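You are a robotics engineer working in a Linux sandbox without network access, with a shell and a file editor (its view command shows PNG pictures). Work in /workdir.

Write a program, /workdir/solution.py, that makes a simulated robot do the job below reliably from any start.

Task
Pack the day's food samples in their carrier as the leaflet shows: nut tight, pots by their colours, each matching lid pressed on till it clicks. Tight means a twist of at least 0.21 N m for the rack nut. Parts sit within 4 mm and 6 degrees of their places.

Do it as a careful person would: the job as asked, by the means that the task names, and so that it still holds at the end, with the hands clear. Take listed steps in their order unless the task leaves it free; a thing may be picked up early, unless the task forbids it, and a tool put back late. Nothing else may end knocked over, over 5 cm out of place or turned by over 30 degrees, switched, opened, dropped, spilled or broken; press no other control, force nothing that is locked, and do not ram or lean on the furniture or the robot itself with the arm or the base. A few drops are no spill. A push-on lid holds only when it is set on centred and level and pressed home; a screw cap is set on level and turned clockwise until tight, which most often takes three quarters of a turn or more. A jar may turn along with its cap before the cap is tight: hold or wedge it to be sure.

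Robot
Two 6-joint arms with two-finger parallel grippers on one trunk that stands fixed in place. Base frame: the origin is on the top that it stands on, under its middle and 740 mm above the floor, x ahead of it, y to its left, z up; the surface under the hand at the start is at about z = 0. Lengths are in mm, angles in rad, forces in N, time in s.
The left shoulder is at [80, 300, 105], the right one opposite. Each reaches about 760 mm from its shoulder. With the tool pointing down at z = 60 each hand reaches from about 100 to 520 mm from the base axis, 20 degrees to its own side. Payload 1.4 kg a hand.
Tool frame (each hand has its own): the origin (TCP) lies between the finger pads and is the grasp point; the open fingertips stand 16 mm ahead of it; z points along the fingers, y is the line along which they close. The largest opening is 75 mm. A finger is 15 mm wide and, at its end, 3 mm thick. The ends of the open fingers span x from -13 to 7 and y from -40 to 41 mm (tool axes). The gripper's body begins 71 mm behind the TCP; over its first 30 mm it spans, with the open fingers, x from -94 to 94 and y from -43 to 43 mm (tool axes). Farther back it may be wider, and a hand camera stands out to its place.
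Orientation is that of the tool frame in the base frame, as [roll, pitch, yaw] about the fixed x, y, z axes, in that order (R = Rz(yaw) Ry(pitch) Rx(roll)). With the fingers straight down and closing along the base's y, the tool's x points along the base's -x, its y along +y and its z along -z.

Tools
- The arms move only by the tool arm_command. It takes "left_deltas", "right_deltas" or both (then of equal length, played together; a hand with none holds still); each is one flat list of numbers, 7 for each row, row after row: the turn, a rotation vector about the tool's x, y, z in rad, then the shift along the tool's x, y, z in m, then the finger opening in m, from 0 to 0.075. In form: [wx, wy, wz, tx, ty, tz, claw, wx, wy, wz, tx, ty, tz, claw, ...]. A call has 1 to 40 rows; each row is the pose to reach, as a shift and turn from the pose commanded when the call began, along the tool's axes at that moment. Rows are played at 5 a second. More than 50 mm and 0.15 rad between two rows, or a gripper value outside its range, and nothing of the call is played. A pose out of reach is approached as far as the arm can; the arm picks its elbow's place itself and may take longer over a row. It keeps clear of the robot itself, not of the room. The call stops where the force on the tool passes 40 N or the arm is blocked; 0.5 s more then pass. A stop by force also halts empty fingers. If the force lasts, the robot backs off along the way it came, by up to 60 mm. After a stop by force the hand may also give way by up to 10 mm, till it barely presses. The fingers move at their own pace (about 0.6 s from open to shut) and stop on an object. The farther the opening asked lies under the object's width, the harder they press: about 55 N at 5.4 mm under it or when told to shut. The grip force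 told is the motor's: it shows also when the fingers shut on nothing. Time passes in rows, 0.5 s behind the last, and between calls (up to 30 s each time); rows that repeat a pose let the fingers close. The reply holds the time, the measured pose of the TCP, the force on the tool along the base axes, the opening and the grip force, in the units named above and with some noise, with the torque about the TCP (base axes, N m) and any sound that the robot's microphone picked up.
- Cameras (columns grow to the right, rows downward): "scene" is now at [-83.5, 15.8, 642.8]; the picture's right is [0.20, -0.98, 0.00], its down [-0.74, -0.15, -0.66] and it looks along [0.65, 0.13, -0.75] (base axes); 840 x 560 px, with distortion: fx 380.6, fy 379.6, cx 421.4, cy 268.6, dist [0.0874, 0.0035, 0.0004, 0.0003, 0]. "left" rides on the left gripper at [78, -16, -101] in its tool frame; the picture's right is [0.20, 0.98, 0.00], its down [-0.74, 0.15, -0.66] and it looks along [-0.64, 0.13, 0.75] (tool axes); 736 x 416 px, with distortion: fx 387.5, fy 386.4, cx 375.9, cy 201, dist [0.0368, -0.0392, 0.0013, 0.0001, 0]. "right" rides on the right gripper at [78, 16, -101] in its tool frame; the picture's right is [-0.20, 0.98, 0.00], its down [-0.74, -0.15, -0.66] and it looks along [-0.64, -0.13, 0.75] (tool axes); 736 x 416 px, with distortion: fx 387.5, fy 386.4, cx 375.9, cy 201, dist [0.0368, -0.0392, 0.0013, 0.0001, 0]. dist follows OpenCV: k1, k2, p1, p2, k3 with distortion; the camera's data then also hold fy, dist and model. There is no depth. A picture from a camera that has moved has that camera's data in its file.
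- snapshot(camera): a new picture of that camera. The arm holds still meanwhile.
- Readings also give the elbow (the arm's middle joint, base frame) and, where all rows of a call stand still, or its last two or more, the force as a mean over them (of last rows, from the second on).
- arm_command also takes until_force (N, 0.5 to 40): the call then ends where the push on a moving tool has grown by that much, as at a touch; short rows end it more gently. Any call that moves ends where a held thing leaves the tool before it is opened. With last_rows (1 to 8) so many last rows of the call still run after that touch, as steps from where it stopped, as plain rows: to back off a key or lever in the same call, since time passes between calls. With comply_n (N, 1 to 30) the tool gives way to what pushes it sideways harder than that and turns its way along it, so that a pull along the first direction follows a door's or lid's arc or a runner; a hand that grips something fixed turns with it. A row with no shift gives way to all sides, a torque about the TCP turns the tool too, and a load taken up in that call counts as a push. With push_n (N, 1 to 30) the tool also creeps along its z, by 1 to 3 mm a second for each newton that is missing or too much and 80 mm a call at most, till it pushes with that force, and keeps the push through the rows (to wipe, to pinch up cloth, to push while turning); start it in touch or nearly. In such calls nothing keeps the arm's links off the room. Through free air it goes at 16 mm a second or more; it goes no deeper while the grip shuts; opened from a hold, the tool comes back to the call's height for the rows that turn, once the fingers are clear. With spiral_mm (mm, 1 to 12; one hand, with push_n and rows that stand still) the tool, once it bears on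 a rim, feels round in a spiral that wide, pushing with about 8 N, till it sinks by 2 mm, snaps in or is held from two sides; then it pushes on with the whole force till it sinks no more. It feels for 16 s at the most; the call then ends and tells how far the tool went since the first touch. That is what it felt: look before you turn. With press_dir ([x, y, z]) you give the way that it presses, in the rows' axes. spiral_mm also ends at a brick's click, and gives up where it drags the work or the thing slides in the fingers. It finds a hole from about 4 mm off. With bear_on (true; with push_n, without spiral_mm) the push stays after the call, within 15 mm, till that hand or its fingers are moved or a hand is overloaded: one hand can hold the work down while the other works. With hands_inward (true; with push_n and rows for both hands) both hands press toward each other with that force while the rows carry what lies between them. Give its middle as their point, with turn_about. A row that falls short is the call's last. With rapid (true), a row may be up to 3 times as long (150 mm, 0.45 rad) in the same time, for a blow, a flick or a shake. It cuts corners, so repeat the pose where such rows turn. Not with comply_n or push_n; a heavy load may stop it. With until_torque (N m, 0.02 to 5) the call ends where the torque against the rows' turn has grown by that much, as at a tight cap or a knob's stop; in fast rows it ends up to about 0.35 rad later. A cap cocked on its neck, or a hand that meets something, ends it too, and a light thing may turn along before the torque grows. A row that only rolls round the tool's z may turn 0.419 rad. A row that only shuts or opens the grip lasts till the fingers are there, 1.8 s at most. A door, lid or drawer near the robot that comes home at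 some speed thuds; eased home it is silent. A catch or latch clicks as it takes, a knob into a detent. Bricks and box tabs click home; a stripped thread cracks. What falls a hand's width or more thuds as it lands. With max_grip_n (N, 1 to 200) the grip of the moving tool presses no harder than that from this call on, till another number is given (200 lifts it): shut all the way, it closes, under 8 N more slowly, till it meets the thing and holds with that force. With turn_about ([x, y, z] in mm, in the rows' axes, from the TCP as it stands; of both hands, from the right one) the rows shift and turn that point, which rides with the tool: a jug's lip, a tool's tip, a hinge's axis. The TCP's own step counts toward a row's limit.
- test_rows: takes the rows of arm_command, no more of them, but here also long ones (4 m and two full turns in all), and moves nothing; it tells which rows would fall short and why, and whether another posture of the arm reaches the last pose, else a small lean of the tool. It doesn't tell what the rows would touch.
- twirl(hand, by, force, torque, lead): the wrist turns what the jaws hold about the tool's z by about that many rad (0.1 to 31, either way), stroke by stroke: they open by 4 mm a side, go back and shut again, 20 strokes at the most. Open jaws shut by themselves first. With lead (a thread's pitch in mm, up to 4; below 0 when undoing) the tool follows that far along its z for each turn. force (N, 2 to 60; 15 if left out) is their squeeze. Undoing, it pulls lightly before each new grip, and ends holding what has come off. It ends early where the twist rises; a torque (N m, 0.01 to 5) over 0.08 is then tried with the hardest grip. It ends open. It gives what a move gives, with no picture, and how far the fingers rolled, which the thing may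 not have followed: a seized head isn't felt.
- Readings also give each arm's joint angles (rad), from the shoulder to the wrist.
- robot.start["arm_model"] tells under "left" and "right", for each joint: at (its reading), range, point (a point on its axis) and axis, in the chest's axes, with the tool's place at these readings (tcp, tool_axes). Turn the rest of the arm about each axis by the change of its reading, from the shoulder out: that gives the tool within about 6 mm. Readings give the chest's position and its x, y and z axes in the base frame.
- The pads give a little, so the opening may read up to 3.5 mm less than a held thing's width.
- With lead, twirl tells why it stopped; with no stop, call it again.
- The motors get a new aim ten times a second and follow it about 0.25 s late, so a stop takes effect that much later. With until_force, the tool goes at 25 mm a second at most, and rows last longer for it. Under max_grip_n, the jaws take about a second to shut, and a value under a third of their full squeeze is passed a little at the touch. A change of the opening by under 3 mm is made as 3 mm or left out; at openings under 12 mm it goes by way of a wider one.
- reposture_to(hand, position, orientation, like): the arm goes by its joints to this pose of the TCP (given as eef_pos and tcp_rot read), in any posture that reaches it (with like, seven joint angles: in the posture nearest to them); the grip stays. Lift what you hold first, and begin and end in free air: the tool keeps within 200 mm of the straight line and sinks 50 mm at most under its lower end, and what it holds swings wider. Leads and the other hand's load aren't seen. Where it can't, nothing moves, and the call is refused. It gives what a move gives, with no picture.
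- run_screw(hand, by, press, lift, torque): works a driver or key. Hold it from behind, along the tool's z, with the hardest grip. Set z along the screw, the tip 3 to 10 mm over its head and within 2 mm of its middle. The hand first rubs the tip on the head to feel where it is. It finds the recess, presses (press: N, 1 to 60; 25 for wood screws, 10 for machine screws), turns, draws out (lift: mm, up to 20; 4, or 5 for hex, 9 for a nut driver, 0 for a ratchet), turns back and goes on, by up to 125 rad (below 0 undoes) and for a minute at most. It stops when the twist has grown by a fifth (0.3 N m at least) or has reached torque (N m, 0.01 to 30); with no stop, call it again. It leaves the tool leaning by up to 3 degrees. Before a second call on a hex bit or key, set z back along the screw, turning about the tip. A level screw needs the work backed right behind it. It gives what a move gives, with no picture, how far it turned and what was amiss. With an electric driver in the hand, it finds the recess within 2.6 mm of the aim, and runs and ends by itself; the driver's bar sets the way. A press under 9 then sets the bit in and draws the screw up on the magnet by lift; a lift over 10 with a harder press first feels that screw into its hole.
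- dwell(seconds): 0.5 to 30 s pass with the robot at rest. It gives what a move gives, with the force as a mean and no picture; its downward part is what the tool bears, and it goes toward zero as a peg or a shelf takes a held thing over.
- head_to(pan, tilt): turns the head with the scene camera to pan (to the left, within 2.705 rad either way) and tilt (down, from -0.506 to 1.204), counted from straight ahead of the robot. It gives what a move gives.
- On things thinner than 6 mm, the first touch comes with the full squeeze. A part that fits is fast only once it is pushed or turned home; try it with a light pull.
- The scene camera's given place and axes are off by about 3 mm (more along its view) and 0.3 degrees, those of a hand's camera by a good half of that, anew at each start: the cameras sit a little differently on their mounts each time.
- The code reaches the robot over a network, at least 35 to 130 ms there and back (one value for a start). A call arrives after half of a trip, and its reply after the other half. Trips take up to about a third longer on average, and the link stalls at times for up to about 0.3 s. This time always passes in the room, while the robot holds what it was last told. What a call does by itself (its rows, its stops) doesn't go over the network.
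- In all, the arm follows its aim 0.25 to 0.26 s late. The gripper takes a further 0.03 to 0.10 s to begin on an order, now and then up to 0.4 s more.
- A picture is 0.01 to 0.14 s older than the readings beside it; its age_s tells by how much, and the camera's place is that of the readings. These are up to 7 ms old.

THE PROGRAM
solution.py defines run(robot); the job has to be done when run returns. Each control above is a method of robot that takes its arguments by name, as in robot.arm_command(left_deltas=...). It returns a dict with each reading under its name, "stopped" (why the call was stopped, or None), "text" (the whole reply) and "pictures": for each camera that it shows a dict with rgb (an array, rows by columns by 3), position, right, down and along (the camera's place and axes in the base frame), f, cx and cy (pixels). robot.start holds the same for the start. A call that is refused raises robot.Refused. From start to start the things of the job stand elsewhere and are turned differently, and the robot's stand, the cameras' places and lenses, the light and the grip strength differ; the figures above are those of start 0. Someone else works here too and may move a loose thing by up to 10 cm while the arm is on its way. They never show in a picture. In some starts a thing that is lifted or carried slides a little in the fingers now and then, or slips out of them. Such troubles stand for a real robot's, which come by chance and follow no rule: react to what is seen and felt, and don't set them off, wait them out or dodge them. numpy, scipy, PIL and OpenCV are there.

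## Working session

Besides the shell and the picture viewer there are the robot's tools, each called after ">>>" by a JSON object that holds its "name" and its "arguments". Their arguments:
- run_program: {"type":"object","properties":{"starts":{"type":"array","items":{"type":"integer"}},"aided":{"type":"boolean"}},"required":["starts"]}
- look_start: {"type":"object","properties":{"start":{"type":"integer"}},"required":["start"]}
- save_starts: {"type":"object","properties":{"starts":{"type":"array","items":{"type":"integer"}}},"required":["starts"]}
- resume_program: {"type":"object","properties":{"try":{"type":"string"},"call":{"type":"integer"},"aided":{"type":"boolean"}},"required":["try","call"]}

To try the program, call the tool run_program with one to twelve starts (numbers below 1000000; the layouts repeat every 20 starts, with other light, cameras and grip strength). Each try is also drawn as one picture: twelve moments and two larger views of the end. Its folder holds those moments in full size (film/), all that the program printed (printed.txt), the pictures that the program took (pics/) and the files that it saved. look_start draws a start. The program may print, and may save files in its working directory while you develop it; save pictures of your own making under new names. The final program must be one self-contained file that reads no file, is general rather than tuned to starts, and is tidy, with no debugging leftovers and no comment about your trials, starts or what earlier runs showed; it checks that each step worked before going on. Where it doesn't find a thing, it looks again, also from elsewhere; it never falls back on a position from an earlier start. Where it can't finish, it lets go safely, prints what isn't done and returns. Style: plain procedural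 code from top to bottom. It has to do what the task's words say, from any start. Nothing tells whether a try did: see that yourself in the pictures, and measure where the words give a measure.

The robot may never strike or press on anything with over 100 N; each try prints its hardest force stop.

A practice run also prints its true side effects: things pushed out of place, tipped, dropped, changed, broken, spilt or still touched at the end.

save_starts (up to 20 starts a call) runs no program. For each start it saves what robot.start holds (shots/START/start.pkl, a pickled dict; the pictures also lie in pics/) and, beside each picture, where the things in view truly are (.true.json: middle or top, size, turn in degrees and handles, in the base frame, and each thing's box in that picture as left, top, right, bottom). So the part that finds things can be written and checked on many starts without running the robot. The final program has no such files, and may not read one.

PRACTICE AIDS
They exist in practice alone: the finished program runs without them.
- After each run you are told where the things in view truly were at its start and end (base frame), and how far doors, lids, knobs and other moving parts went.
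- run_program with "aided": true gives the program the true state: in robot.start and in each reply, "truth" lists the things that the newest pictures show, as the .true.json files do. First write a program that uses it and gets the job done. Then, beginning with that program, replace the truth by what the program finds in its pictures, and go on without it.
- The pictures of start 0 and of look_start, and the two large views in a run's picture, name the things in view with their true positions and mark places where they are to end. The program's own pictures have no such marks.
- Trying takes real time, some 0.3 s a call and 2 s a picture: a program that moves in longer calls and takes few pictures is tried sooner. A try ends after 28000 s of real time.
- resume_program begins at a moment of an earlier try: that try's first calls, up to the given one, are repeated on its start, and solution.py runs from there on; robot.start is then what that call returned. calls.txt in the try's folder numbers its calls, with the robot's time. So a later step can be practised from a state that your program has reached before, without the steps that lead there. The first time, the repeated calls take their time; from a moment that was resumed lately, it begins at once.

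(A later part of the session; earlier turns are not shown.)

View /workdir/v/a.png

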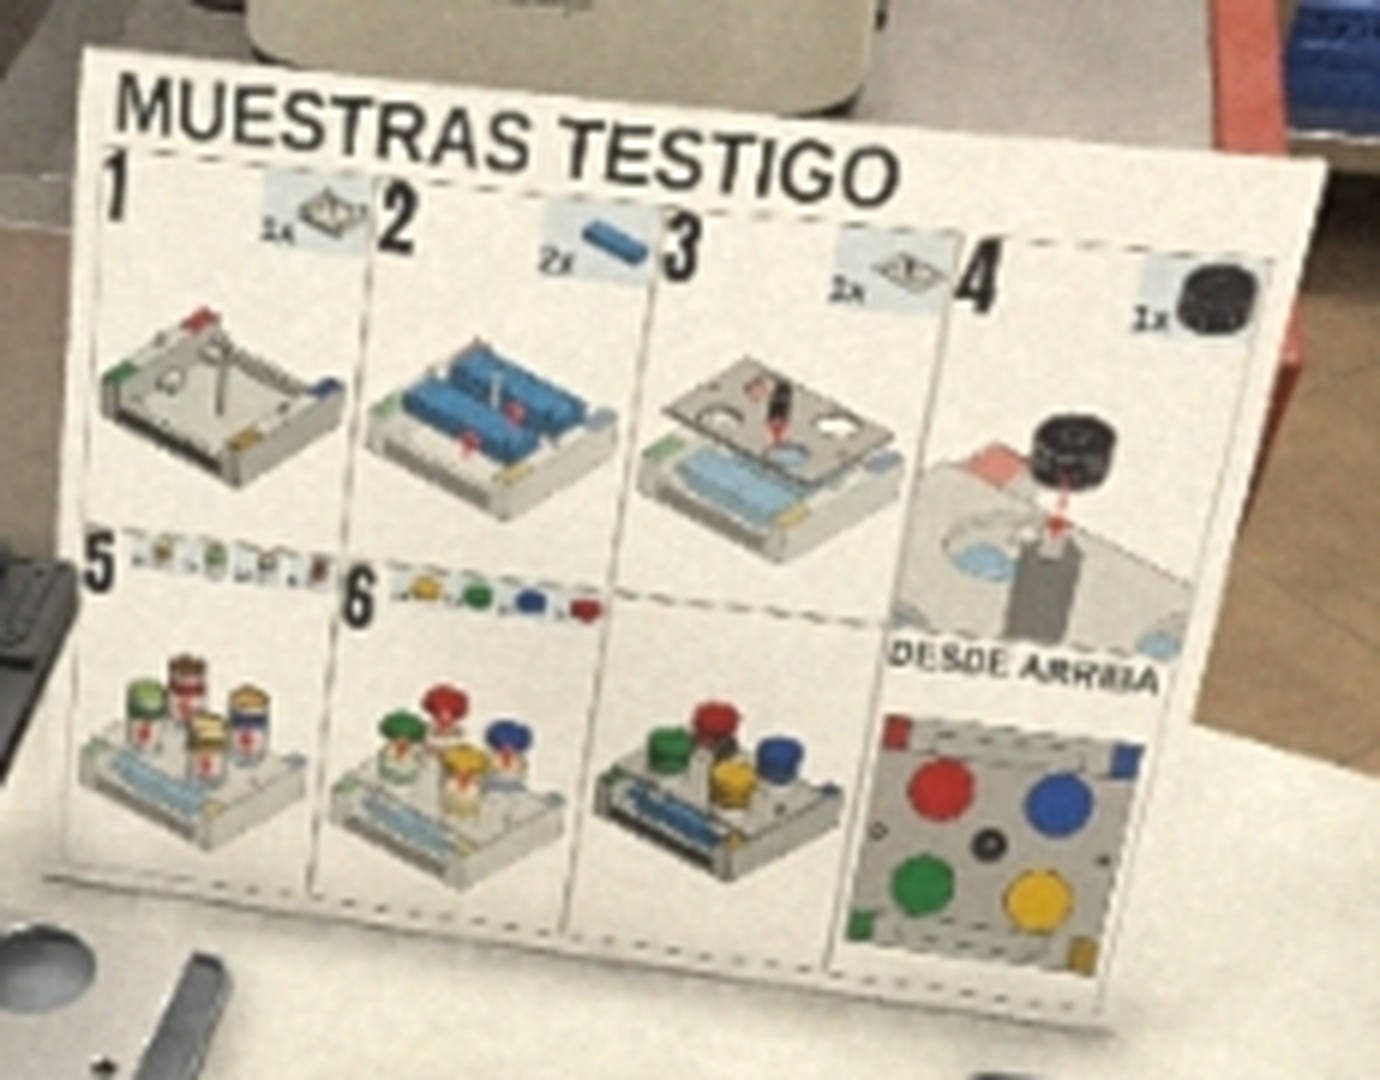

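View /workdir/v/b.png

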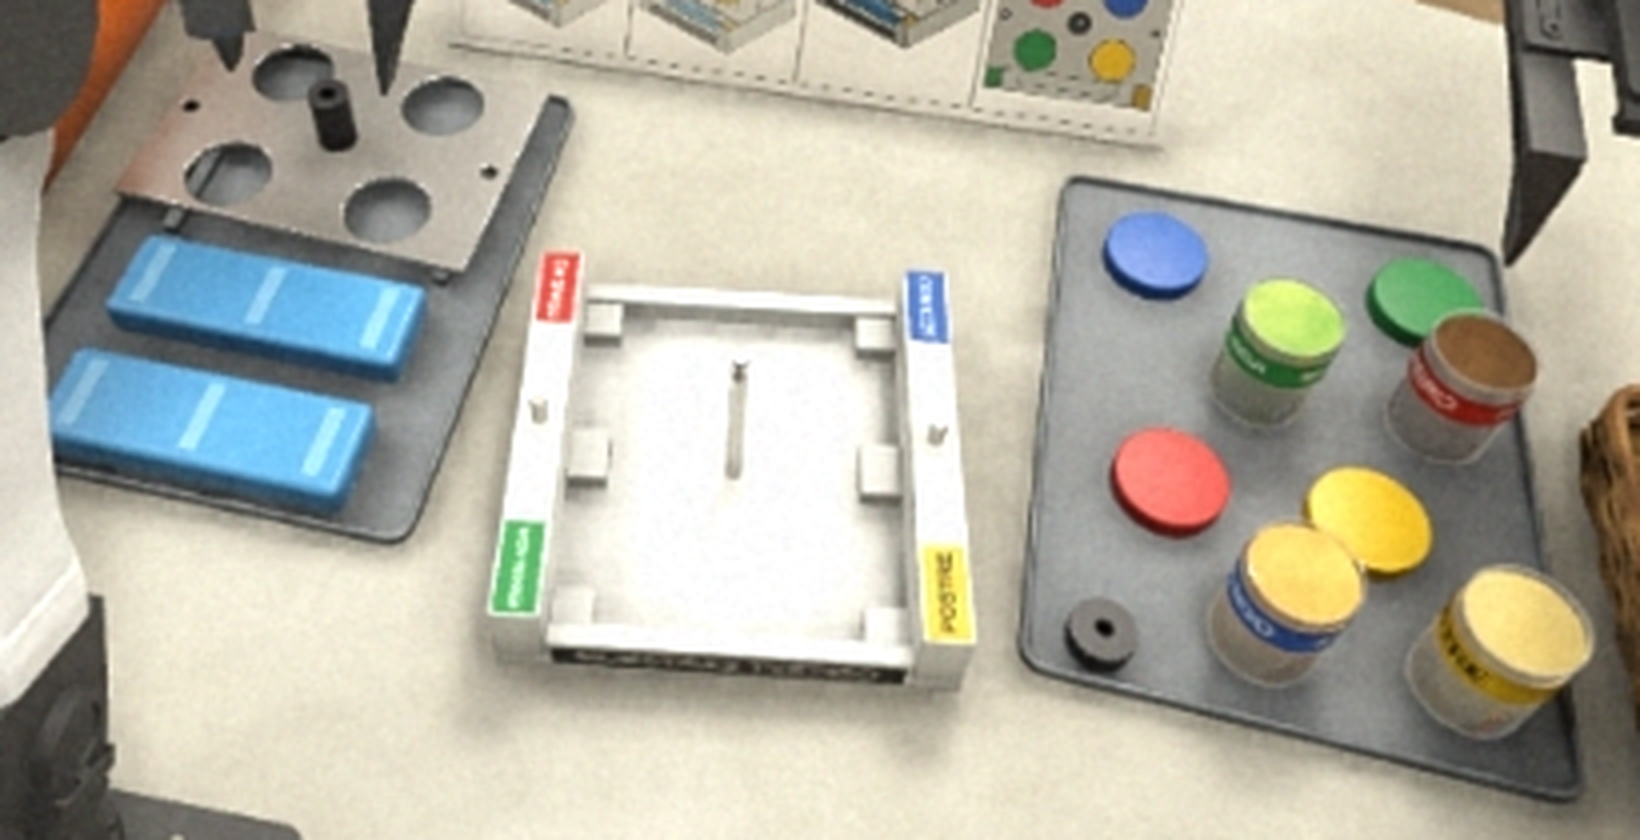

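View /workdir/v/c.png

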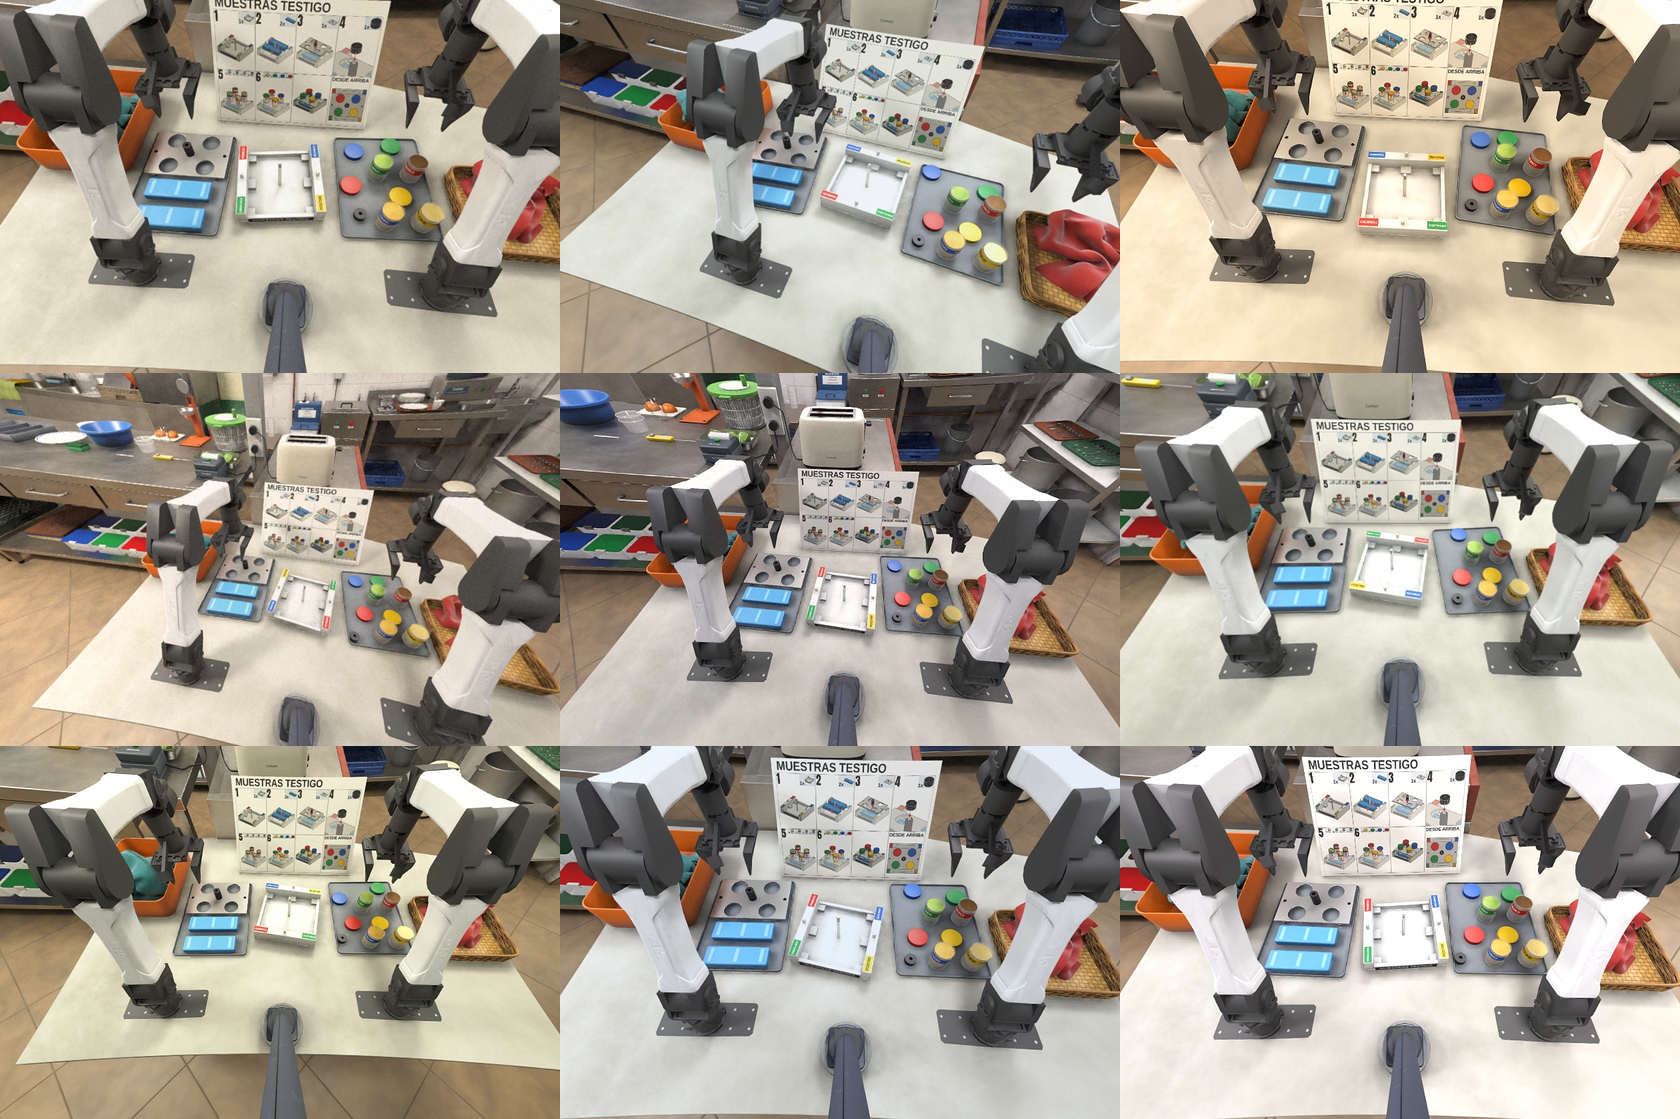

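```bash
cd /workdir; python3 -c "
import json,pickle
import numpy as np
for s in range(20):
    t=json.load(open(f'shots/{s}/pics/000_scene.true.json'))['things']
    d=pickle.load(open(f'shots/{s}/start.pkl','rb'))
    p=d['pictures']['scene']
    print(s,'cam',p['position'],p['f'],p['rgb'].shape,d['head pan, tilt'],'L',d['pictures']['left']['f'],d['pictures']['left']['rgb'].shape, d['left_eef_pos'],d['right_eef_pos'], d['chest position'])
    print('   ','; '.join(f\"{x['name'].replace('sample ','').replace(' pot','')} {int(x['centre'][0])},{int(x['centre'][1])},{int(x['centre'][2])} y{x.get('yaw')}\" for x in t))
"
python3 -c "
from PIL import Image
W=Image.new('RGB',(560*3,373*4))
for k in range(10):
    W.paste(Image.open(f'shots/{k+10}/pics/000_scene.png').resize((560,373),Image.LANCZOS),((k%3)*560,(k//3)*373))
W.save('v/c.png')
"; python3 -c "
import cv2,scipy,numpy,PIL; print(cv2.__version__,scipy.__version__,numpy.__version__,PIL.__version__)
import importlib
for m in ['matplotlib','skimage','sklearn','torch','mujoco','numba']:
    try: importlib.import_module(m); print(m,'ok')
    except Exception as e: print(m,'no')
"
```

```text
0 cam [-83.5  15.8 642.8] 380.6 (560, 840, 3) [0.202, 0.852] L 387.5 (416, 736, 3) [397.5, 294.0, 127.9] [399.4, -294.0, 126.1] [-0.1, 0.2, 105.0]
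    carrier 282,60,53 y-82.0; cold pack 253,309,15 y-92.0; cold pack 325,306,15 y-92.0; pot rack 441,311,33 y85.0; lentil 381,-260,37 y-92.0; omelette 254,-176,37 y-92.0; salad 384,-180,37 y-92.0; custard 251,-256,37 y-92.0; rack nut 237,-108,11 y-100.0; red lid 320,-138,10 y-92.0; blue lid 455,-133,10 y-92.0; green lid 451,-263,10 y-92.0; yellow lid 317,-223,10 y-92.0; cold pack tray 365,305,6 y-92.0; pot tray 358,-189,5 y-92.0; red napkin 323,-445,25 yNone
1 cam [-91.3   5.  631. ] 435.0 (560, 840, 3) [0.073, 1.011] L 387.5 (416, 736, 3) [397.3, 293.3, 117.9] [398.2, -294.8, 124.9] [-0.0, -0.1, 105.0]
    carrier 279,32,53 y-84.0; cold pack 171,272,15 y-90.0; cold pack 243,272,15 y-90.0; pot rack 353,271,33 y-90.0; lentil 333,-289,37 y-88.0; omelette 200,-215,37 y-88.0; salad 330,-209,37 y-88.0; custard 203,-295,37 y-88.0; rack nut 212,-159,11 y38.0; red lid 291,-143,10 y170.0; blue lid 397,-156,10 y-88.0; green lid 420,-254,10 y82.0; yellow lid 267,-257,10 y-88.0; cold pack tray 283,271,6 y-90.0; pot tray 305,-220,5 y-88.0; teal t-shirt 407,509,48 yNone
2 cam [-89.1  23.7 638. ] 417.7 (560, 840, 3) [0.323, 0.915] L 387.5 (416, 736, 3) [396.8, 293.7, 117.3] [398.4, -294.7, 124.4] [0.1, -0.0, 105.0]
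    carrier 363,102,53 y-3.0; cold pack 246,349,15 y-83.0; cold pack 318,357,15 y-83.0; pot rack 427,370,33 y-83.0; lentil 375,-205,37 y-91.0; omelette 246,-122,37 y-91.0; salad 376,-125,37 y-91.0; custard 245,-201,37 y-91.0; rack nut 248,-57,11 y-91.0; red lid 312,-83,10 y-91.0; blue lid 470,-59,10 y-128.0; green lid 444,-206,10 y-91.0; yellow lid 310,-168,10 y-91.0; cold pack tray 358,362,6 y-83.0; red napkin 323,-395,25 yNone; cane basket 295,-378,20 y-90.0
3 cam [-91.8   3.7 630.2] 436.1 (560, 840, 3) [0.054, 1.021] L 387.5 (416, 736, 3) [395.2, 294.2, 122.5] [398.3, -294.0, 125.2] [-0.2, -0.2, 105.0]
    carrier 235,13,53 y0.0; cold pack 203,260,15 y-94.0; cold pack 275,255,15 y-94.0; pot rack 385,247,33 y-94.0; lentil 331,-302,37 y-96.0; omelette 211,-208,37 y-96.0; salad 340,-223,37 y-96.0; custard 202,-288,37 y-96.0; rack nut 218,-144,11 y-96.0; red lid 280,-176,10 y-96.0; blue lid 415,-181,10 y-96.0; green lid 420,-251,10 y79.0; yellow lid 270,-260,10 y-96.0; cold pack tray 315,252,6 y-94.0; pot tray 314,-230,5 y-96.0; teal t-shirt 407,509,48 yNone
4 cam [-79.8  15.2 648.5] 306.7 (560, 840, 3) [0.187, 0.78] L 387.5 (416, 736, 3) [397.8, 293.8, 117.2] [398.2, -294.4, 125.1] [0.1, -0.0, 104.8]
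    carrier 324,18,53 y82.0; cold pack 253,260,15 y-89.0; cold pack 325,261,15 y-89.0; pot rack 435,263,33 y-89.0; lentil 386,-304,37 y-87.0; omelette 252,-231,37 y-87.0; salad 382,-224,37 y-87.0; custard 256,-311,37 y-87.0; rack nut 230,-149,11 y-115.0; red lid 315,-188,10 y-87.0; blue lid 449,-171,10 y-87.0; green lid 462,-250,10 y-24.0; yellow lid 319,-273,10 y-87.0; cold pack tray 365,262,6 y-89.0; pot tray 357,-236,5 y-87.0; teal t-shirt 457,509,48 yNone
5 cam [-82.3   4.8 642.3] 319.8 (560, 840, 3) [0.061, 0.857] L 387.5 (416, 736, 3) [397.4, 294.3, 117.4] [397.7, -294.3, 125.0] [0.1, 0.1, 104.9]
    carrier 258,10,53 y-96.0; cold pack 186,266,15 y-94.0; cold pack 258,261,15 y-94.0; pot rack 367,254,33 y-94.0; lentil 340,-300,37 y-90.0; omelette 210,-220,37 y-90.0; salad 340,-220,37 y-90.0; custard 210,-300,37 y-90.0; rack nut 210,-155,11 y-90.0; red lid 275,-180,10 y-90.0; blue lid 410,-170,10 y-90.0; green lid 410,-300,10 y-90.0; yellow lid 275,-265,10 y-90.0; cold pack tray 298,259,6 y-94.0; pot tray 315,-230,5 y-90.0; teal t-shirt 407,509,48 yNone
6 cam [-8.730e+01 -4.000e-01  6.354e+02] 375.2 (560, 840, 3) [-0.005, 0.949] L 387.5 (416, 736, 3) [398.0, 293.9, 116.5] [397.8, -294.3, 124.7] [-0.1, -0.1, 104.9]
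    carrier 298,24,53 y170.0; cold pack 203,270,15 y-90.0; cold pack 275,270,15 y-90.0; pot rack 385,270,33 y-90.0; lentil 340,-290,37 y-87.0; omelette 206,-218,37 y-87.0; salad 336,-210,37 y-87.0; custard 211,-297,37 y-87.0; rack nut 203,-153,11 y-87.0; red lid 269,-174,10 y-87.0; blue lid 426,-187,10 y83.0; green lid 410,-286,10 y-87.0; yellow lid 274,-259,10 y-87.0; cold pack tray 315,270,6 y-90.0; pot tray 312,-222,5 y-87.0; teal t-shirt 407,509,48 yNone
7 cam [-9.060e+01  5.000e-01  6.316e+02] 335.6 (560, 840, 3) [0.005, 1.004] L 387.5 (416, 736, 3) [393.8, 294.6, 120.9] [397.7, -295.0, 124.9] [-0.1, 0.1, 105.0]
    carrier 338,-22,53 y-10.0; cold pack 229,218,15 y-89.0; cold pack 301,219,15 y-89.0; pot rack 411,220,33 y-89.0; lentil 374,-348,37 y-90.0; omelette 244,-269,37 y-90.0; salad 374,-268,37 y-90.0; custard 244,-349,37 y-90.0; rack nut 252,-186,11 y-117.0; red lid 309,-228,10 y-90.0; blue lid 413,-199,10 y173.0; green lid 459,-339,10 y127.0; yellow lid 309,-313,10 y-90.0; pot tray 349,-278,5 y-90.0; cold pack tray 341,219,6 y-89.0; teal t-shirt 457,459,48 yNone
8 cam [-90.4   2.1 631.7] 409.6 (560, 840, 3) [0.031, 1.002] L 387.5 (416, 736, 3) [397.1, 294.1, 117.0] [398.3, -294.6, 125.0] [-0.0, 0.1, 104.9]
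    carrier 268,24,53 y-102.0; cold pack 203,270,15 y-90.0; cold pack 275,270,15 y-90.0; pot rack 385,270,33 y-90.0; lentil 340,-300,37 y-90.0; omelette 210,-220,37 y-90.0; salad 340,-220,37 y-90.0; custard 210,-300,37 y-90.0; rack nut 210,-155,11 y-90.0; red lid 275,-180,10 y-90.0; blue lid 430,-184,10 y-179.0; green lid 410,-300,10 y-90.0; yellow lid 275,-265,10 y-90.0; cold pack tray 315,270,6 y-90.0; pot tray 315,-230,5 y-90.0; teal t-shirt 407,509,48 yNone
9 cam [-90.4   0.9 631.7] 410.9 (560, 840, 3) [0.012, 1.0] L 387.5 (416, 736, 3) [397.2, 294.1, 117.8] [398.2, -294.3, 125.1] [-0.3, 0.1, 105.0]
    carrier 276,4,53 y-86.0; cold pack 195,254,15 y-93.0; cold pack 267,251,15 y-93.0; pot rack 377,245,33 y-93.0; lentil 340,-300,37 y-90.0; omelette 210,-220,37 y-90.0; salad 340,-220,37 y-90.0; custard 210,-300,37 y-90.0; rack nut 207,-137,11 y-32.0; red lid 275,-180,10 y-90.0; blue lid 424,-193,10 y22.0; green lid 410,-300,10 y-90.0; yellow lid 275,-265,10 y-90.0; cold pack tray 307,249,6 y-93.0; pot tray 315,-230,5 y-90.0; teal t-shirt 407,509,48 yNone
10 cam [-88.6  -7.  634.2] 375.0 (560, 840, 3) [-0.098, 0.967] L 387.5 (416, 736, 3) [397.3, 294.4, 117.6] [397.2, -294.3, 125.2] [-0.1, 0.1, 105.1]
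    carrier 245,7,53 y-87.0; cold pack 203,270,15 y-90.0; cold pack 275,270,15 y-90.0; pot rack 385,270,33 y-90.0; lentil 340,-300,37 y-90.0; omelette 210,-220,37 y-90.0; salad 340,-220,37 y-90.0; custard 210,-300,37 y-90.0; rack nut 193,-154,11 y8.0; red lid 275,-180,10 y-90.0; blue lid 418,-197,10 y17.0; green lid 410,-300,10 y-90.0; yellow lid 275,-265,10 y-90.0; cold pack tray 315,270,6 y-90.0; pot tray 315,-230,5 y-90.0; teal t-shirt 407,509,48 yNone
11 cam [-87.9  12.5 636. ] 437.4 (560, 840, 3) [0.171, 0.941] L 387.5 (416, 736, 3) [397.3, 294.0, 117.8] [398.0, -295.0, 125.5] [0.0, -0.1, 105.0]
    carrier 299,122,53 y89.0; cold pack 248,368,15 y-88.0; cold pack 320,370,15 y-88.0; pot rack 430,374,33 y-88.0; lentil 375,-189,37 y-88.0; omelette 243,-114,37 y-88.0; salad 373,-109,37 y-88.0; custard 246,-194,37 y-88.0; rack nut 229,-59,11 y3.0; red lid 306,-71,10 y-88.0; blue lid 441,-56,10 y-88.0; green lid 445,-186,10 y-88.0; yellow lid 309,-156,10 y-88.0; cold pack tray 360,372,6 y-88.0; red napkin 323,-395,25 yNone; cane basket 295,-378,20 y-90.0
12 cam [-80.1   3.7 645.6] 325.4 (560, 840, 3) [0.047, 0.815] L 387.5 (416, 736, 3) [398.0, 293.8, 124.7] [398.4, -295.0, 128.9] [-0.0, -0.0, 105.0]
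    carrier 327,125,53 y-90.0; cold pack 244,369,15 y-91.0; cold pack 316,368,15 y-91.0; pot rack 426,366,33 y-91.0; lentil 390,-200,37 y-90.0; omelette 260,-120,37 y-90.0; salad 390,-120,37 y-90.0; custard 260,-200,37 y-90.0; rack nut 260,-55,11 y-90.0; red lid 325,-80,10 y-90.0; blue lid 406,-49,10 y150.0; green lid 481,-151,10 y-61.0; yellow lid 325,-165,10 y-90.0; cold pack tray 356,367,6 y-91.0; red napkin 323,-395,25 yNone; cane basket 295,-378,20 y-90.0
13 cam [-92.8  -1.6 629.2] 386.1 (560, 840, 3) [-0.023, 1.038] L 387.5 (416, 736, 3) [397.1, 293.7, 116.9] [398.3, -294.5, 124.9] [0.1, 0.0, 105.0]
    carrier 263,-19,53 y98.0; cold pack 153,220,15 y-90.0; cold pack 225,220,15 y-90.0; pot rack 335,220,33 y-90.0; lentil 290,-350,37 y-90.0; omelette 160,-270,37 y-90.0; salad 290,-270,37 y-90.0; rack nut 160,-205,11 y-90.0; red lid 225,-230,10 y-90.0; blue lid 370,-198,10 y1.0; green lid 360,-350,10 y-90.0; yellow lid 225,-315,10 y-90.0; pot tray 265,-280,5 y-90.0; teal t-shirt 357,459,48 yNone; cold pack tray 265,220,6 y-90.0; laundry basket 380,467,43 y-90.0
14 cam [-89.5  -0.  632.7] 428.5 (560, 840, 3) [0.0, 0.988] L 387.5 (416, 736, 3) [397.8, 294.6, 117.8] [398.1, -294.9, 125.3] [-0.1, -0.0, 105.1]
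    carrier 303,17,53 y-97.0; cold pack 203,270,15 y-90.0; cold pack 275,270,15 y-90.0; pot rack 385,270,33 y-90.0; lentil 334,-306,37 y-94.0; omelette 211,-216,37 y-94.0; salad 341,-226,37 y-94.0; custard 205,-295,37 y-94.0; rack nut 216,-151,11 y-94.0; red lid 279,-181,10 y-94.0; blue lid 436,-169,10 y-34.0; green lid 415,-267,10 y177.0; yellow lid 272,-266,10 y-94.0; cold pack tray 315,270,6 y-90.0; pot tray 315,-234,5 y-94.0; teal t-shirt 407,509,48 yNone
15 cam [-81.2  -5.6 644.1] 424.3 (560, 840, 3) [-0.072, 0.834] L 387.5 (416, 736, 3) [397.3, 294.3, 117.2] [397.7, -294.2, 124.5] [0.0, -0.0, 105.0]
    carrier 381,19,53 y-178.0; cold pack 231,268,15 y-88.0; cold pack 303,270,15 y-88.0; pot rack 413,275,33 y-88.0; lentil 382,-288,37 y-85.0; omelette 245,-219,37 y-85.0; salad 375,-208,37 y-85.0; custard 252,-299,37 y-85.0; rack nut 240,-154,11 y-85.0; red lid 307,-174,10 y-85.0; blue lid 440,-152,10 y-85.0; green lid 452,-281,10 y-85.0; yellow lid 314,-258,10 y-85.0; cold pack tray 343,272,6 y-88.0; pot tray 351,-220,5 y-85.0; teal t-shirt 457,509,48 yNone
16 cam [-88.7  -6.5 634.1] 325.2 (560, 840, 3) [-0.091, 0.969] L 387.5 (416, 736, 3) [397.2, 293.9, 117.5] [398.1, -294.4, 124.6] [0.0, -0.0, 105.1]
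    carrier 233,27,53 y-95.0; cold pack 203,270,15 y-90.0; cold pack 275,270,15 y-90.0; pot rack 385,270,33 y-90.0; lentil 340,-300,37 y-90.0; omelette 210,-220,37 y-90.0; salad 340,-220,37 y-90.0; custard 210,-300,37 y-90.0; rack nut 210,-155,11 y-90.0; red lid 275,-180,10 y-90.0; blue lid 432,-174,10 y-54.0; green lid 410,-300,10 y-90.0; yellow lid 275,-265,10 y-90.0; cold pack tray 315,270,6 y-90.0; pot tray 315,-230,5 y-90.0; teal t-shirt 407,509,48 yNone
17 cam [-80.7   0.7 644.7] 318.8 (560, 840, 3) [0.009, 0.827] L 387.5 (416, 736, 3) [397.2, 293.5, 117.5] [398.0, -294.7, 124.7] [0.0, -0.0, 105.0]
    carrier 263,18,53 y-91.0; cold pack 184,268,15 y-94.0; cold pack 256,263,15 y-94.0; pot rack 366,255,33 y-94.0; lentil 334,-299,37 y-89.0; omelette 202,-222,37 y-89.0; salad 332,-219,37 y-89.0; custard 204,-302,37 y-89.0; rack nut 201,-157,11 y-89.0; red lid 266,-180,10 y-89.0; blue lid 401,-167,10 y-89.0; green lid 423,-243,10 y-73.0; yellow lid 268,-265,10 y-89.0; cold pack tray 296,260,6 y-94.0; pot tray 307,-229,5 y-89.0; teal t-shirt 407,509,48 yNone
18 cam [-85.2   9.5 638.8] 368.5 (560, 840, 3) [0.126, 0.904] L 387.5 (416, 736, 3) [398.2, 294.2, 116.9] [397.4, -294.9, 124.6] [0.0, 0.0, 104.9]
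    carrier 269,25,53 y-83.0; cold pack 203,270,15 y-90.0; cold pack 275,270,15 y-90.0; pot rack 385,270,33 y-90.0; lentil 340,-300,37 y-90.0; omelette 210,-220,37 y-90.0; salad 340,-220,37 y-90.0; custard 210,-300,37 y-90.0; rack nut 198,-143,11 y-162.0; red lid 275,-180,10 y-90.0; blue lid 410,-170,10 y-90.0; green lid 424,-293,10 y135.0; yellow lid 275,-265,10 y-90.0; cold pack tray 315,270,6 y-90.0; pot tray 315,-230,5 y-90.0; teal t-shirt 407,509,48 yNone
19 cam [-95.4   2.1 626.6] 337.1 (560, 840, 3) [0.033, 1.077] L 387.5 (416, 736, 3) [397.3, 293.6, 117.8] [398.0, -295.0, 125.6] [0.0, 0.1, 105.1]
    carrier 255,-27,53 y-160.0; cold pack 153,244,15 y-90.0; cold pack 225,220,15 y-90.0; pot rack 335,220,33 y-90.0; lentil 290,-350,37 y-90.0; omelette 160,-270,37 y-90.0; salad 290,-270,37 y-90.0; custard 160,-350,37 y-90.0; rack nut 160,-205,11 y-90.0; red lid 225,-230,10 y-90.0; blue lid 360,-220,10 y-90.0; green lid 360,-350,10 y-90.0; yellow lid 225,-315,10 y-90.0; pot tray 265,-280,5 y-90.0; teal t-shirt 357,459,48 yNone; cold pack tray 265,220,6 y-90.0
4.12.0 1.16.1 2.3.5 12.3.0
matplotlib no
skimage no
sklearn no
torch no
mujoco ok
numba no
```

View /workdir/v/c.png

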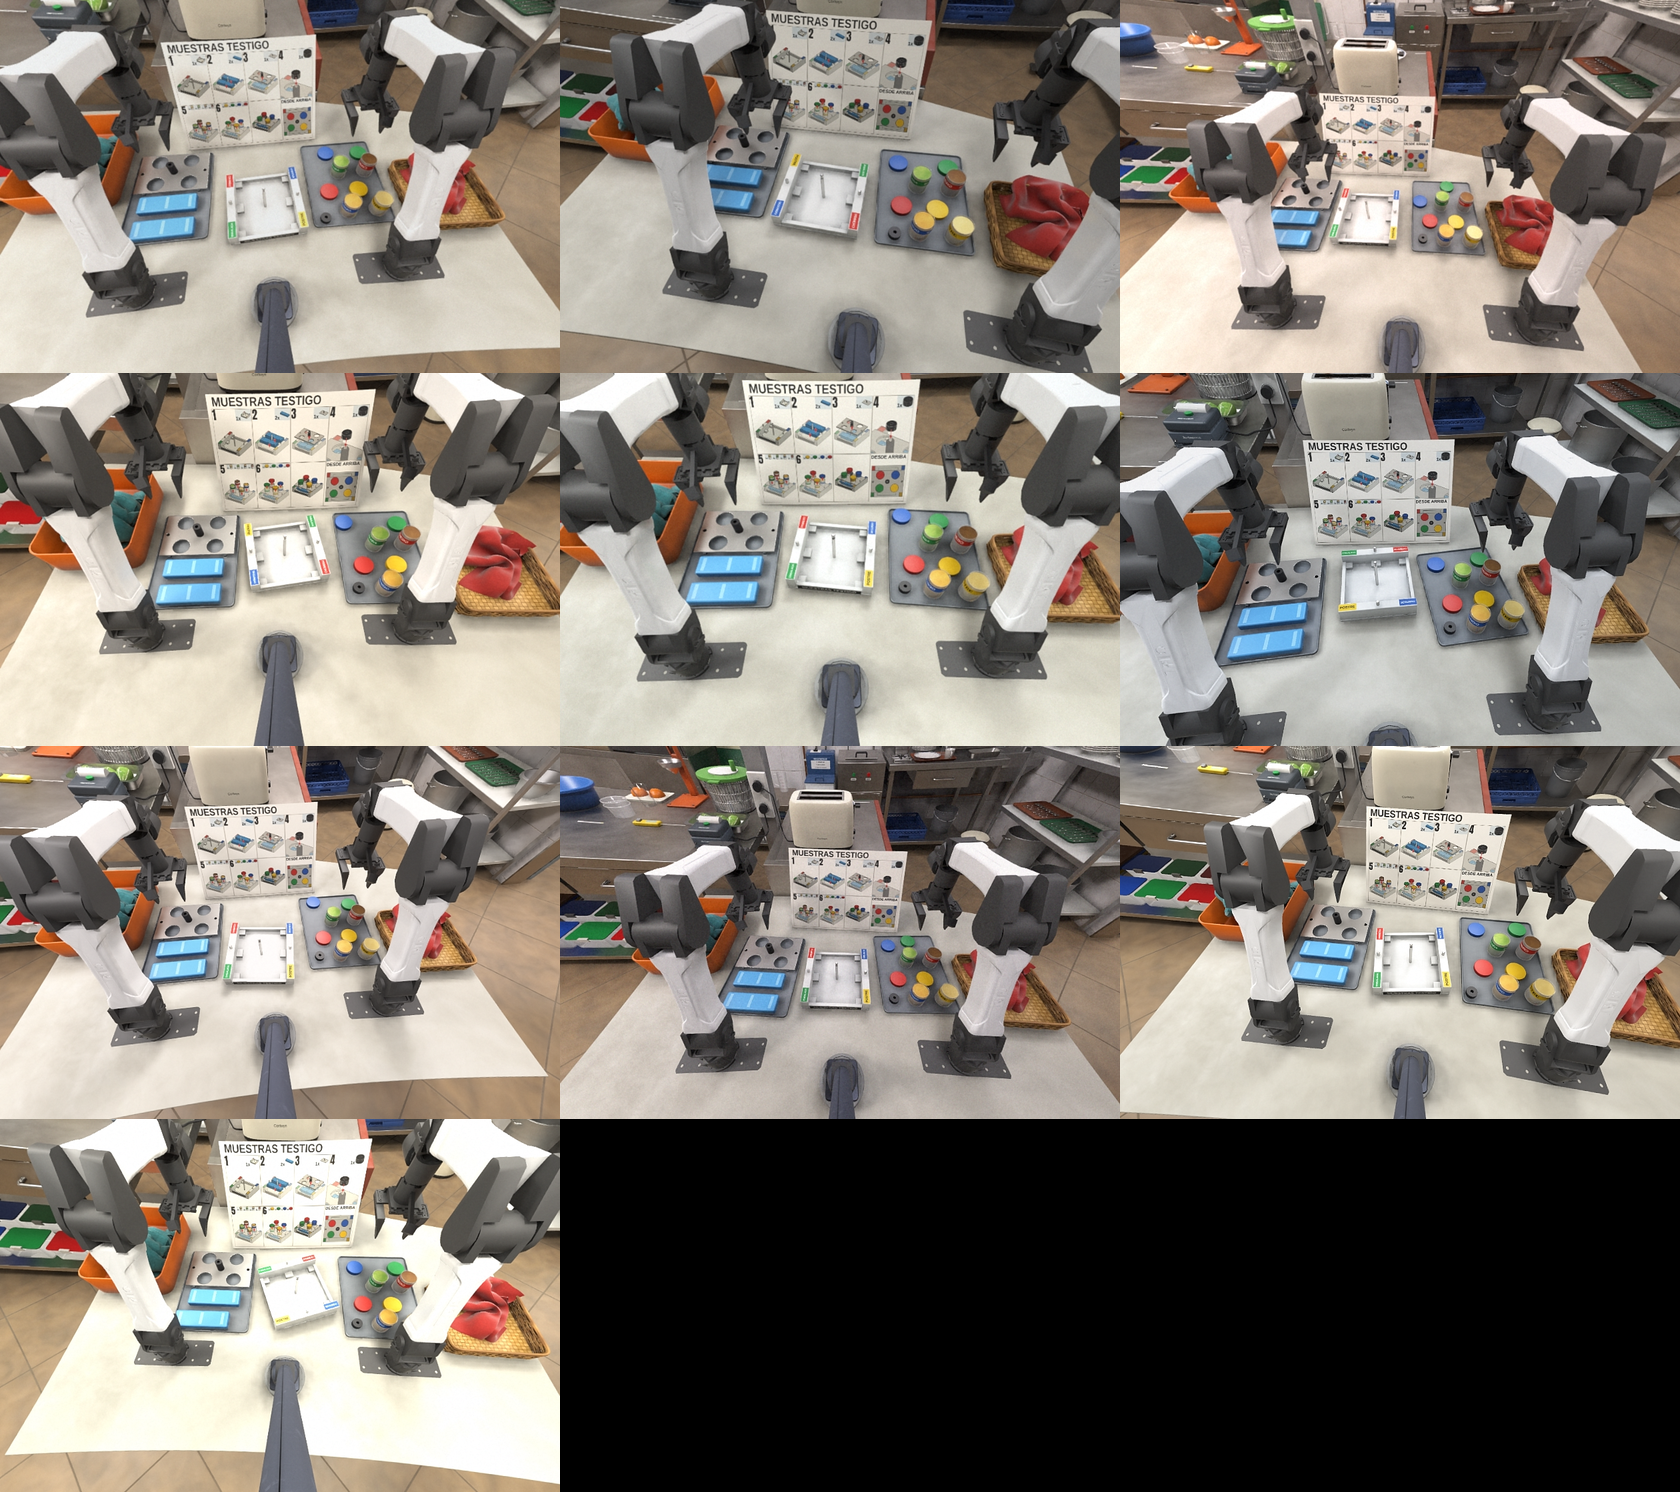

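>>> {"name": "look_start", "arguments": {"start": 3}}

```text
clock: 0.0
left_eef_pos: [395.2, 294.2, 122.5]
left_tcp_rot: [-3.133, -0.012, -3.138]
left_force: [-1.3, 0.1, 0.3]
left_ft_torque: [-0.02, -0.03, -0.01]
left_width: 75.0
left_finger_force: 0.0
left_joint angles: [0.01, 0.431, 0.0, 1.312, 1.41, 1.56, 0.014]
left_elbow: [189.9, 299.0, 345.0]
right_eef_pos: [398.3, -294.0, 125.2]
right_tcp_rot: [3.131, -0.009, 3.136]
right_force: [0.1, 0.1, 0.7]
right_ft_torque: [0.01, -0.03, -0.02]
right_width: 75.0
right_finger_force: 0.2
right_joint angles: [0.01, 0.443, 0.0, 1.283, 1.424, 1.56, 0.014]
right_elbow: [193.0, -298.9, 343.9]
chest position: [-0.2, -0.2, 105.0]
chest axes: [[1.0, 0.0, 0.0], [0.0, 1.0, 0.0], [0.0, 0.0, 1.0]]
head pan, tilt: [0.054, 1.021]
pictures: runs/002_start3/pics/000_scene.png, runs/002_start3/pics/000_right.png, runs/002_start3/pics/000_left.png
```

```bash
cd /workdir; mkdir -p dev; cat > dev/base.py <<'EOF'
import numpy as np, cv2, pickle, time
from scipy.spatial.transform import Rotation as Rot

def rpy(a): return Rot.from_euler('xyz', a).as_matrix()
def down(yaw):
    return Rot.from_euler('z', yaw).as_matrix() @ np.diag([-1.0, 1.0, -1.0])
LOG=[]
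def rec(r, tag):
    d={k:v for k,v in r.items() if k!='pictures'}
    d['tag']=tag
    d['pictures']={c:{k:v for k,v in p.items()} for c,p in r.get('pictures',{}).items()}
    LOG.append(d)
    return r
def read(r,h): return np.array(r[h+'_eef_pos']), rpy(r[h+'_tcp_rot'])
def rows_to(r,h,p,R,w,step=30,turn=0.14,hold=1):
    p0,R0=read(r,h)
    d=R0.T@(np.array(p)-p0); rv=Rot.from_matrix(R0.T@R).as_rotvec()
    n=int(max(1,np.ceil(np.linalg.norm(d)/step),np.ceil(np.linalg.norm(rv)/turn)))
    rows=[]
    for i in list(range(1,n+1))+[n]*hold:
        rows+=list(rv*i/n)+list(d*i/n/1000)+[w/1000]
    return [float(x) for x in rows]
def go(robot,r,h,p,R,w=75,**k):
    r=rec(robot.arm_command(**{h+'_deltas':rows_to(r,h,p,R,w)},**k),'go')
    p1,R1=read(r,h)
    print(h,'t',r['clock'],'err',np.round(p1-p,1),np.round(np.degrees(Rot.from_matrix(R1@R.T).as_rotvec()),2),'F',r[h+'_force'],r['stopped'],list(r['pictures']))
    return r
EOF
cat dev/base.py > solution.py; cat >> solution.py <<'EOF'

def run(robot):
    print([a for a in dir(robot) if not a.startswith('_')])
    r=rec(robot.start,'start')
    print(r.get('truth'))
    T={t['name']:t for t in r['truth']['things']} if isinstance(r['truth'],dict) else {t['name']:t for t in r['truth']}
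    c=np.array(T['sample carrier']['centre'])
    t0=time.time()
    r=go(robot,r,'left',[400,294,220],down(0)); print(r['text'])
    r=rec(robot.snapshot(camera='left'),'snap'); print(r['text'])
    print(time.time()-t0)
    for p,y in [([c[0]+20,c[1],240],0),([c[0]+20,c[1],160],0),([c[0]+30,c[1]-30,200],-0.8),([c[0],c[1]-30,200],-1.5),([c[0],c[1]-10,150],-1.5),([c[0],c[1]+30,200],0.6),([c[0]-60,c[1],160],0),([300,300,180],0),([440,311,160],0),([440,311,110],0),([330,306,100],0),([300,420,250],0)]:
        r=go(robot,r,'left',p,down(y))
        r=go(robot,r,'left',p,down(y))
        r=rec(robot.snapshot(camera='left'),'snap')
    print(time.time()-t0)
    r=go(robot,r,'right',[400,-294,220],down(0))
    for p,y in [([400,-200,200],0),([280,-180,200],0),([254,-176,120],0),([237,-108,110],0),([237,-108,60],0),([237,-108,200],0),([c[0]+20,c[1],220],0),([c[0]+10,c[1]+20,200],0.8),([c[0]+10,c[1]+20,160],0.8),([300,-420,250],0)]:
        r=go(robot,r,'right',p,down(y))
        r=go(robot,r,'right',p,down(y))
        r=rec(robot.snapshot(camera='right'),'snap')
    r=rec(robot.snapshot(camera='scene'),'snap')
    print(time.time()-t0)
    pickle.dump(LOG,open('log.pkl','wb'))
EOF
```

```text
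(no output)
```

>>> {"name": "run_program", "arguments": {"starts": [0], "aided": true}}

```text
start 0: the program crashed; ended at 1 s after 2 calls; force stops 0; side effects: none; picture: runs/003_start0/film.png
truly, at the start (base frame, mm): sample carrier middle [282.0, 60.0, 53.0], turned -82.0 degrees; cold pack middle [253.0, 309.0, 15.0], turned -92.0 degrees; cold pack middle [325.0, 306.0, 15.0], turned -92.0 degrees; pot rack middle [441.0, 311.0, 33.0], turned 85.0 degrees; lentil sample pot middle [381.0, -260.0, 37.0], turned -92.0 degrees; omelette sample pot middle [254.0, -176.0, 37.0], turned -92.0 degrees; salad sample pot middle [384.0, -180.0, 37.0], turned -92.0 degrees; custard sample pot middle [251.0, -256.0, 37.0], turned -92.0 degrees; rack nut middle [237.0, -108.0, 11.0], turned -100.0 degrees; red pot lid middle [320.0, -138.0, 10.0], turned -92.0 degrees; blue pot lid middle [455.0, -133.0, 10.0], turned -92.0 degrees; green pot lid middle [451.0, -263.0, 10.0], turned -92.0 degrees; yellow pot lid middle [317.0, -223.0, 10.0], turned -92.0 degrees; cold pack tray middle [365.0, 305.0, 6.0], turned -92.0 degrees; sample pot tray middle [358.0, -189.0, 5.0], turned -92.0 degrees; red napkin middle [323.0, -445.0, 25.0], its own corners [[270.0, -353.0, 6.0], [270.0, -498.0, 7.0], [350.0, -537.0, 49.0], [384.0, -357.0, 6.0]], 35% lying open
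truly, at the end (base frame, mm): sample carrier middle [282.0, 60.0, 53.0], turned -82.0 degrees; cold pack middle [253.0, 309.0, 15.0], turned -92.0 degrees; cold pack middle [325.0, 306.0, 15.0], turned -92.0 degrees; pot rack middle [441.0, 311.0, 33.0], turned 85.0 degrees; lentil sample pot middle [381.0, -260.0, 37.0], turned -92.0 degrees; omelette sample pot middle [254.0, -176.0, 37.0], turned -92.0 degrees; salad sample pot middle [384.0, -180.0, 37.0], turned -92.0 degrees; custard sample pot middle [251.0, -256.0, 37.0], turned -92.0 degrees; rack nut middle [237.0, -108.0, 11.0], turned -100.0 degrees; red pot lid middle [320.0, -138.0, 10.0], turned -92.0 degrees; blue pot lid middle [455.0, -133.0, 10.0], turned -92.0 degrees; green pot lid middle [451.0, -263.0, 10.0], turned -92.0 degrees; yellow pot lid middle [317.0, -223.0, 10.0], turned -92.0 degrees; cold pack tray middle [365.0, 305.0, 6.0], turned -92.0 degrees; sample pot tray middle [358.0, -189.0, 5.0], turned -92.0 degrees; red napkin middle [323.0, -445.0, 25.0], its own corners [[270.0, -353.0, 6.0], [270.0, -498.0, 7.0], [350.0, -537.0, 49.0], [384.0, -357.0, 6.0]], 35% lying open
', 'centre': [317.0, -223.0, 10.0], 'size': [51.0, 51.0, 12.0], 'yaw': -92.0, 'tilt': 0, 'foot_top_z': [4.0, 16.0]}, {'name': 'cold pack tray', 'centre': [365.0, 305.0, 6.0], 'size': [220.0, 290.0, 12.0], 'yaw': -92.0, 'tilt': 0, 'foot_top_z': [0.0, 12.0]}, {'name': 'sample pot tray', 'centre': [358.0, -189.0, 5.0], 'size': [220.0, 290.0, 10.0], 'yaw': -92.0, 'tilt': 0, 'foot_top_z': [0.0, 10.0]}, {'name': 'red napkin', 'centre': [323.0, -445.0, 25.0], 'corners': [[419.0, -407.0, 53.0], [270.0, -353.0, 6.0], [226.0, -447.0, 6.0], [350.0, -537.0, 49.0]], 'top_z': 58.0, 'own_corners': [[270.0, -353.0, 6.0], [270.0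, -498.0, 7.0], [350.0, -537.0, 49.0], [384.0, -357.0, 6.0]], 'lies_open': 0.35}]
left t 1.0 err [ -2.1   0.  -67.8] [-0.83 -0.52  0.37] F [-5.3, 0.1, -2.6] None []
clock: 1.0
left_eef_pos: [397.9, 294.0, 152.2]
left_tcp_rot: [-3.127, 0.009, -3.135]
left_force: [-5.3, 0.1, -2.6]
left_ft_torque: [-0.01, -0.05, -0.01]
left_width: 75.1
left_finger_force: 0.0
left_joint angles: [0.009, 0.438, 0.0, 1.178, 1.515, 1.557, 0.016]
left_elbow: [192.0, 298.9, 343.9]
left hand out of reach, approached as far as the arm can: row 2 (row 2: joint 4 at its end (1 is at the shoulder); short by 21.0 mm and 0.0 rad)
right_eef_pos: [399.5, -293.7, 126.2]
right_tcp_rot: [3.13, -0.021, 3.138]
right_force: [0.2, -0.4, -0.3]
right_ft_torque: [-0.01, -0.01, 0.01]
right_width: 75.1
right_finger_force: 0.0
right_joint angles: [0.01, 0.461, 0.0, 1.253, 1.449, 1.559, 0.014]
right_elbow: [198.1, -299.1, 341.0]
left joints allow a turn about the tool's z of: [2.094, -2.094]
chest position: [-0.1, 0.2, 105.0]
chest axes: [[1.0, 0.0, 0.0], [0.0, 1.0, 0.0], [0.0, 0.0, 1.0]]
head pan, tilt: [0.202, 0.852]
taken
0.8464221954345703
Traceback (most recent call last):
  File "solution.py", line 40, in run
    r=go(robot,r,'left',p,down(y))
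  File "solution.py", line 24, in go
    r=rec(robot.arm_command(**{h+'_deltas':rows_to(r,h,p,R,w)},**k),'go')
                                           ~~~~~~~^^^^^^^^^^^
  File "solution.py", line 16, in rows_to
    p0,R0=read(r,h)
          ~~~~^^^^^
  File "solution.py", line 14, in read
    def read(r,h): return np.array(r[h+'_eef_pos']), rpy(r[h+'_tcp_rot'])
                                   ~^^^^^^^^^^^^^^
KeyError: 'left_eef_pos'
```

```bash
cd /workdir; ls runs runs/*
```

```text
runs:
002_start3
003_start0

runs/002_start3:
pics

runs/003_start0:
calls.txt
film
film.png
pics
printed.txt
solution.py
```

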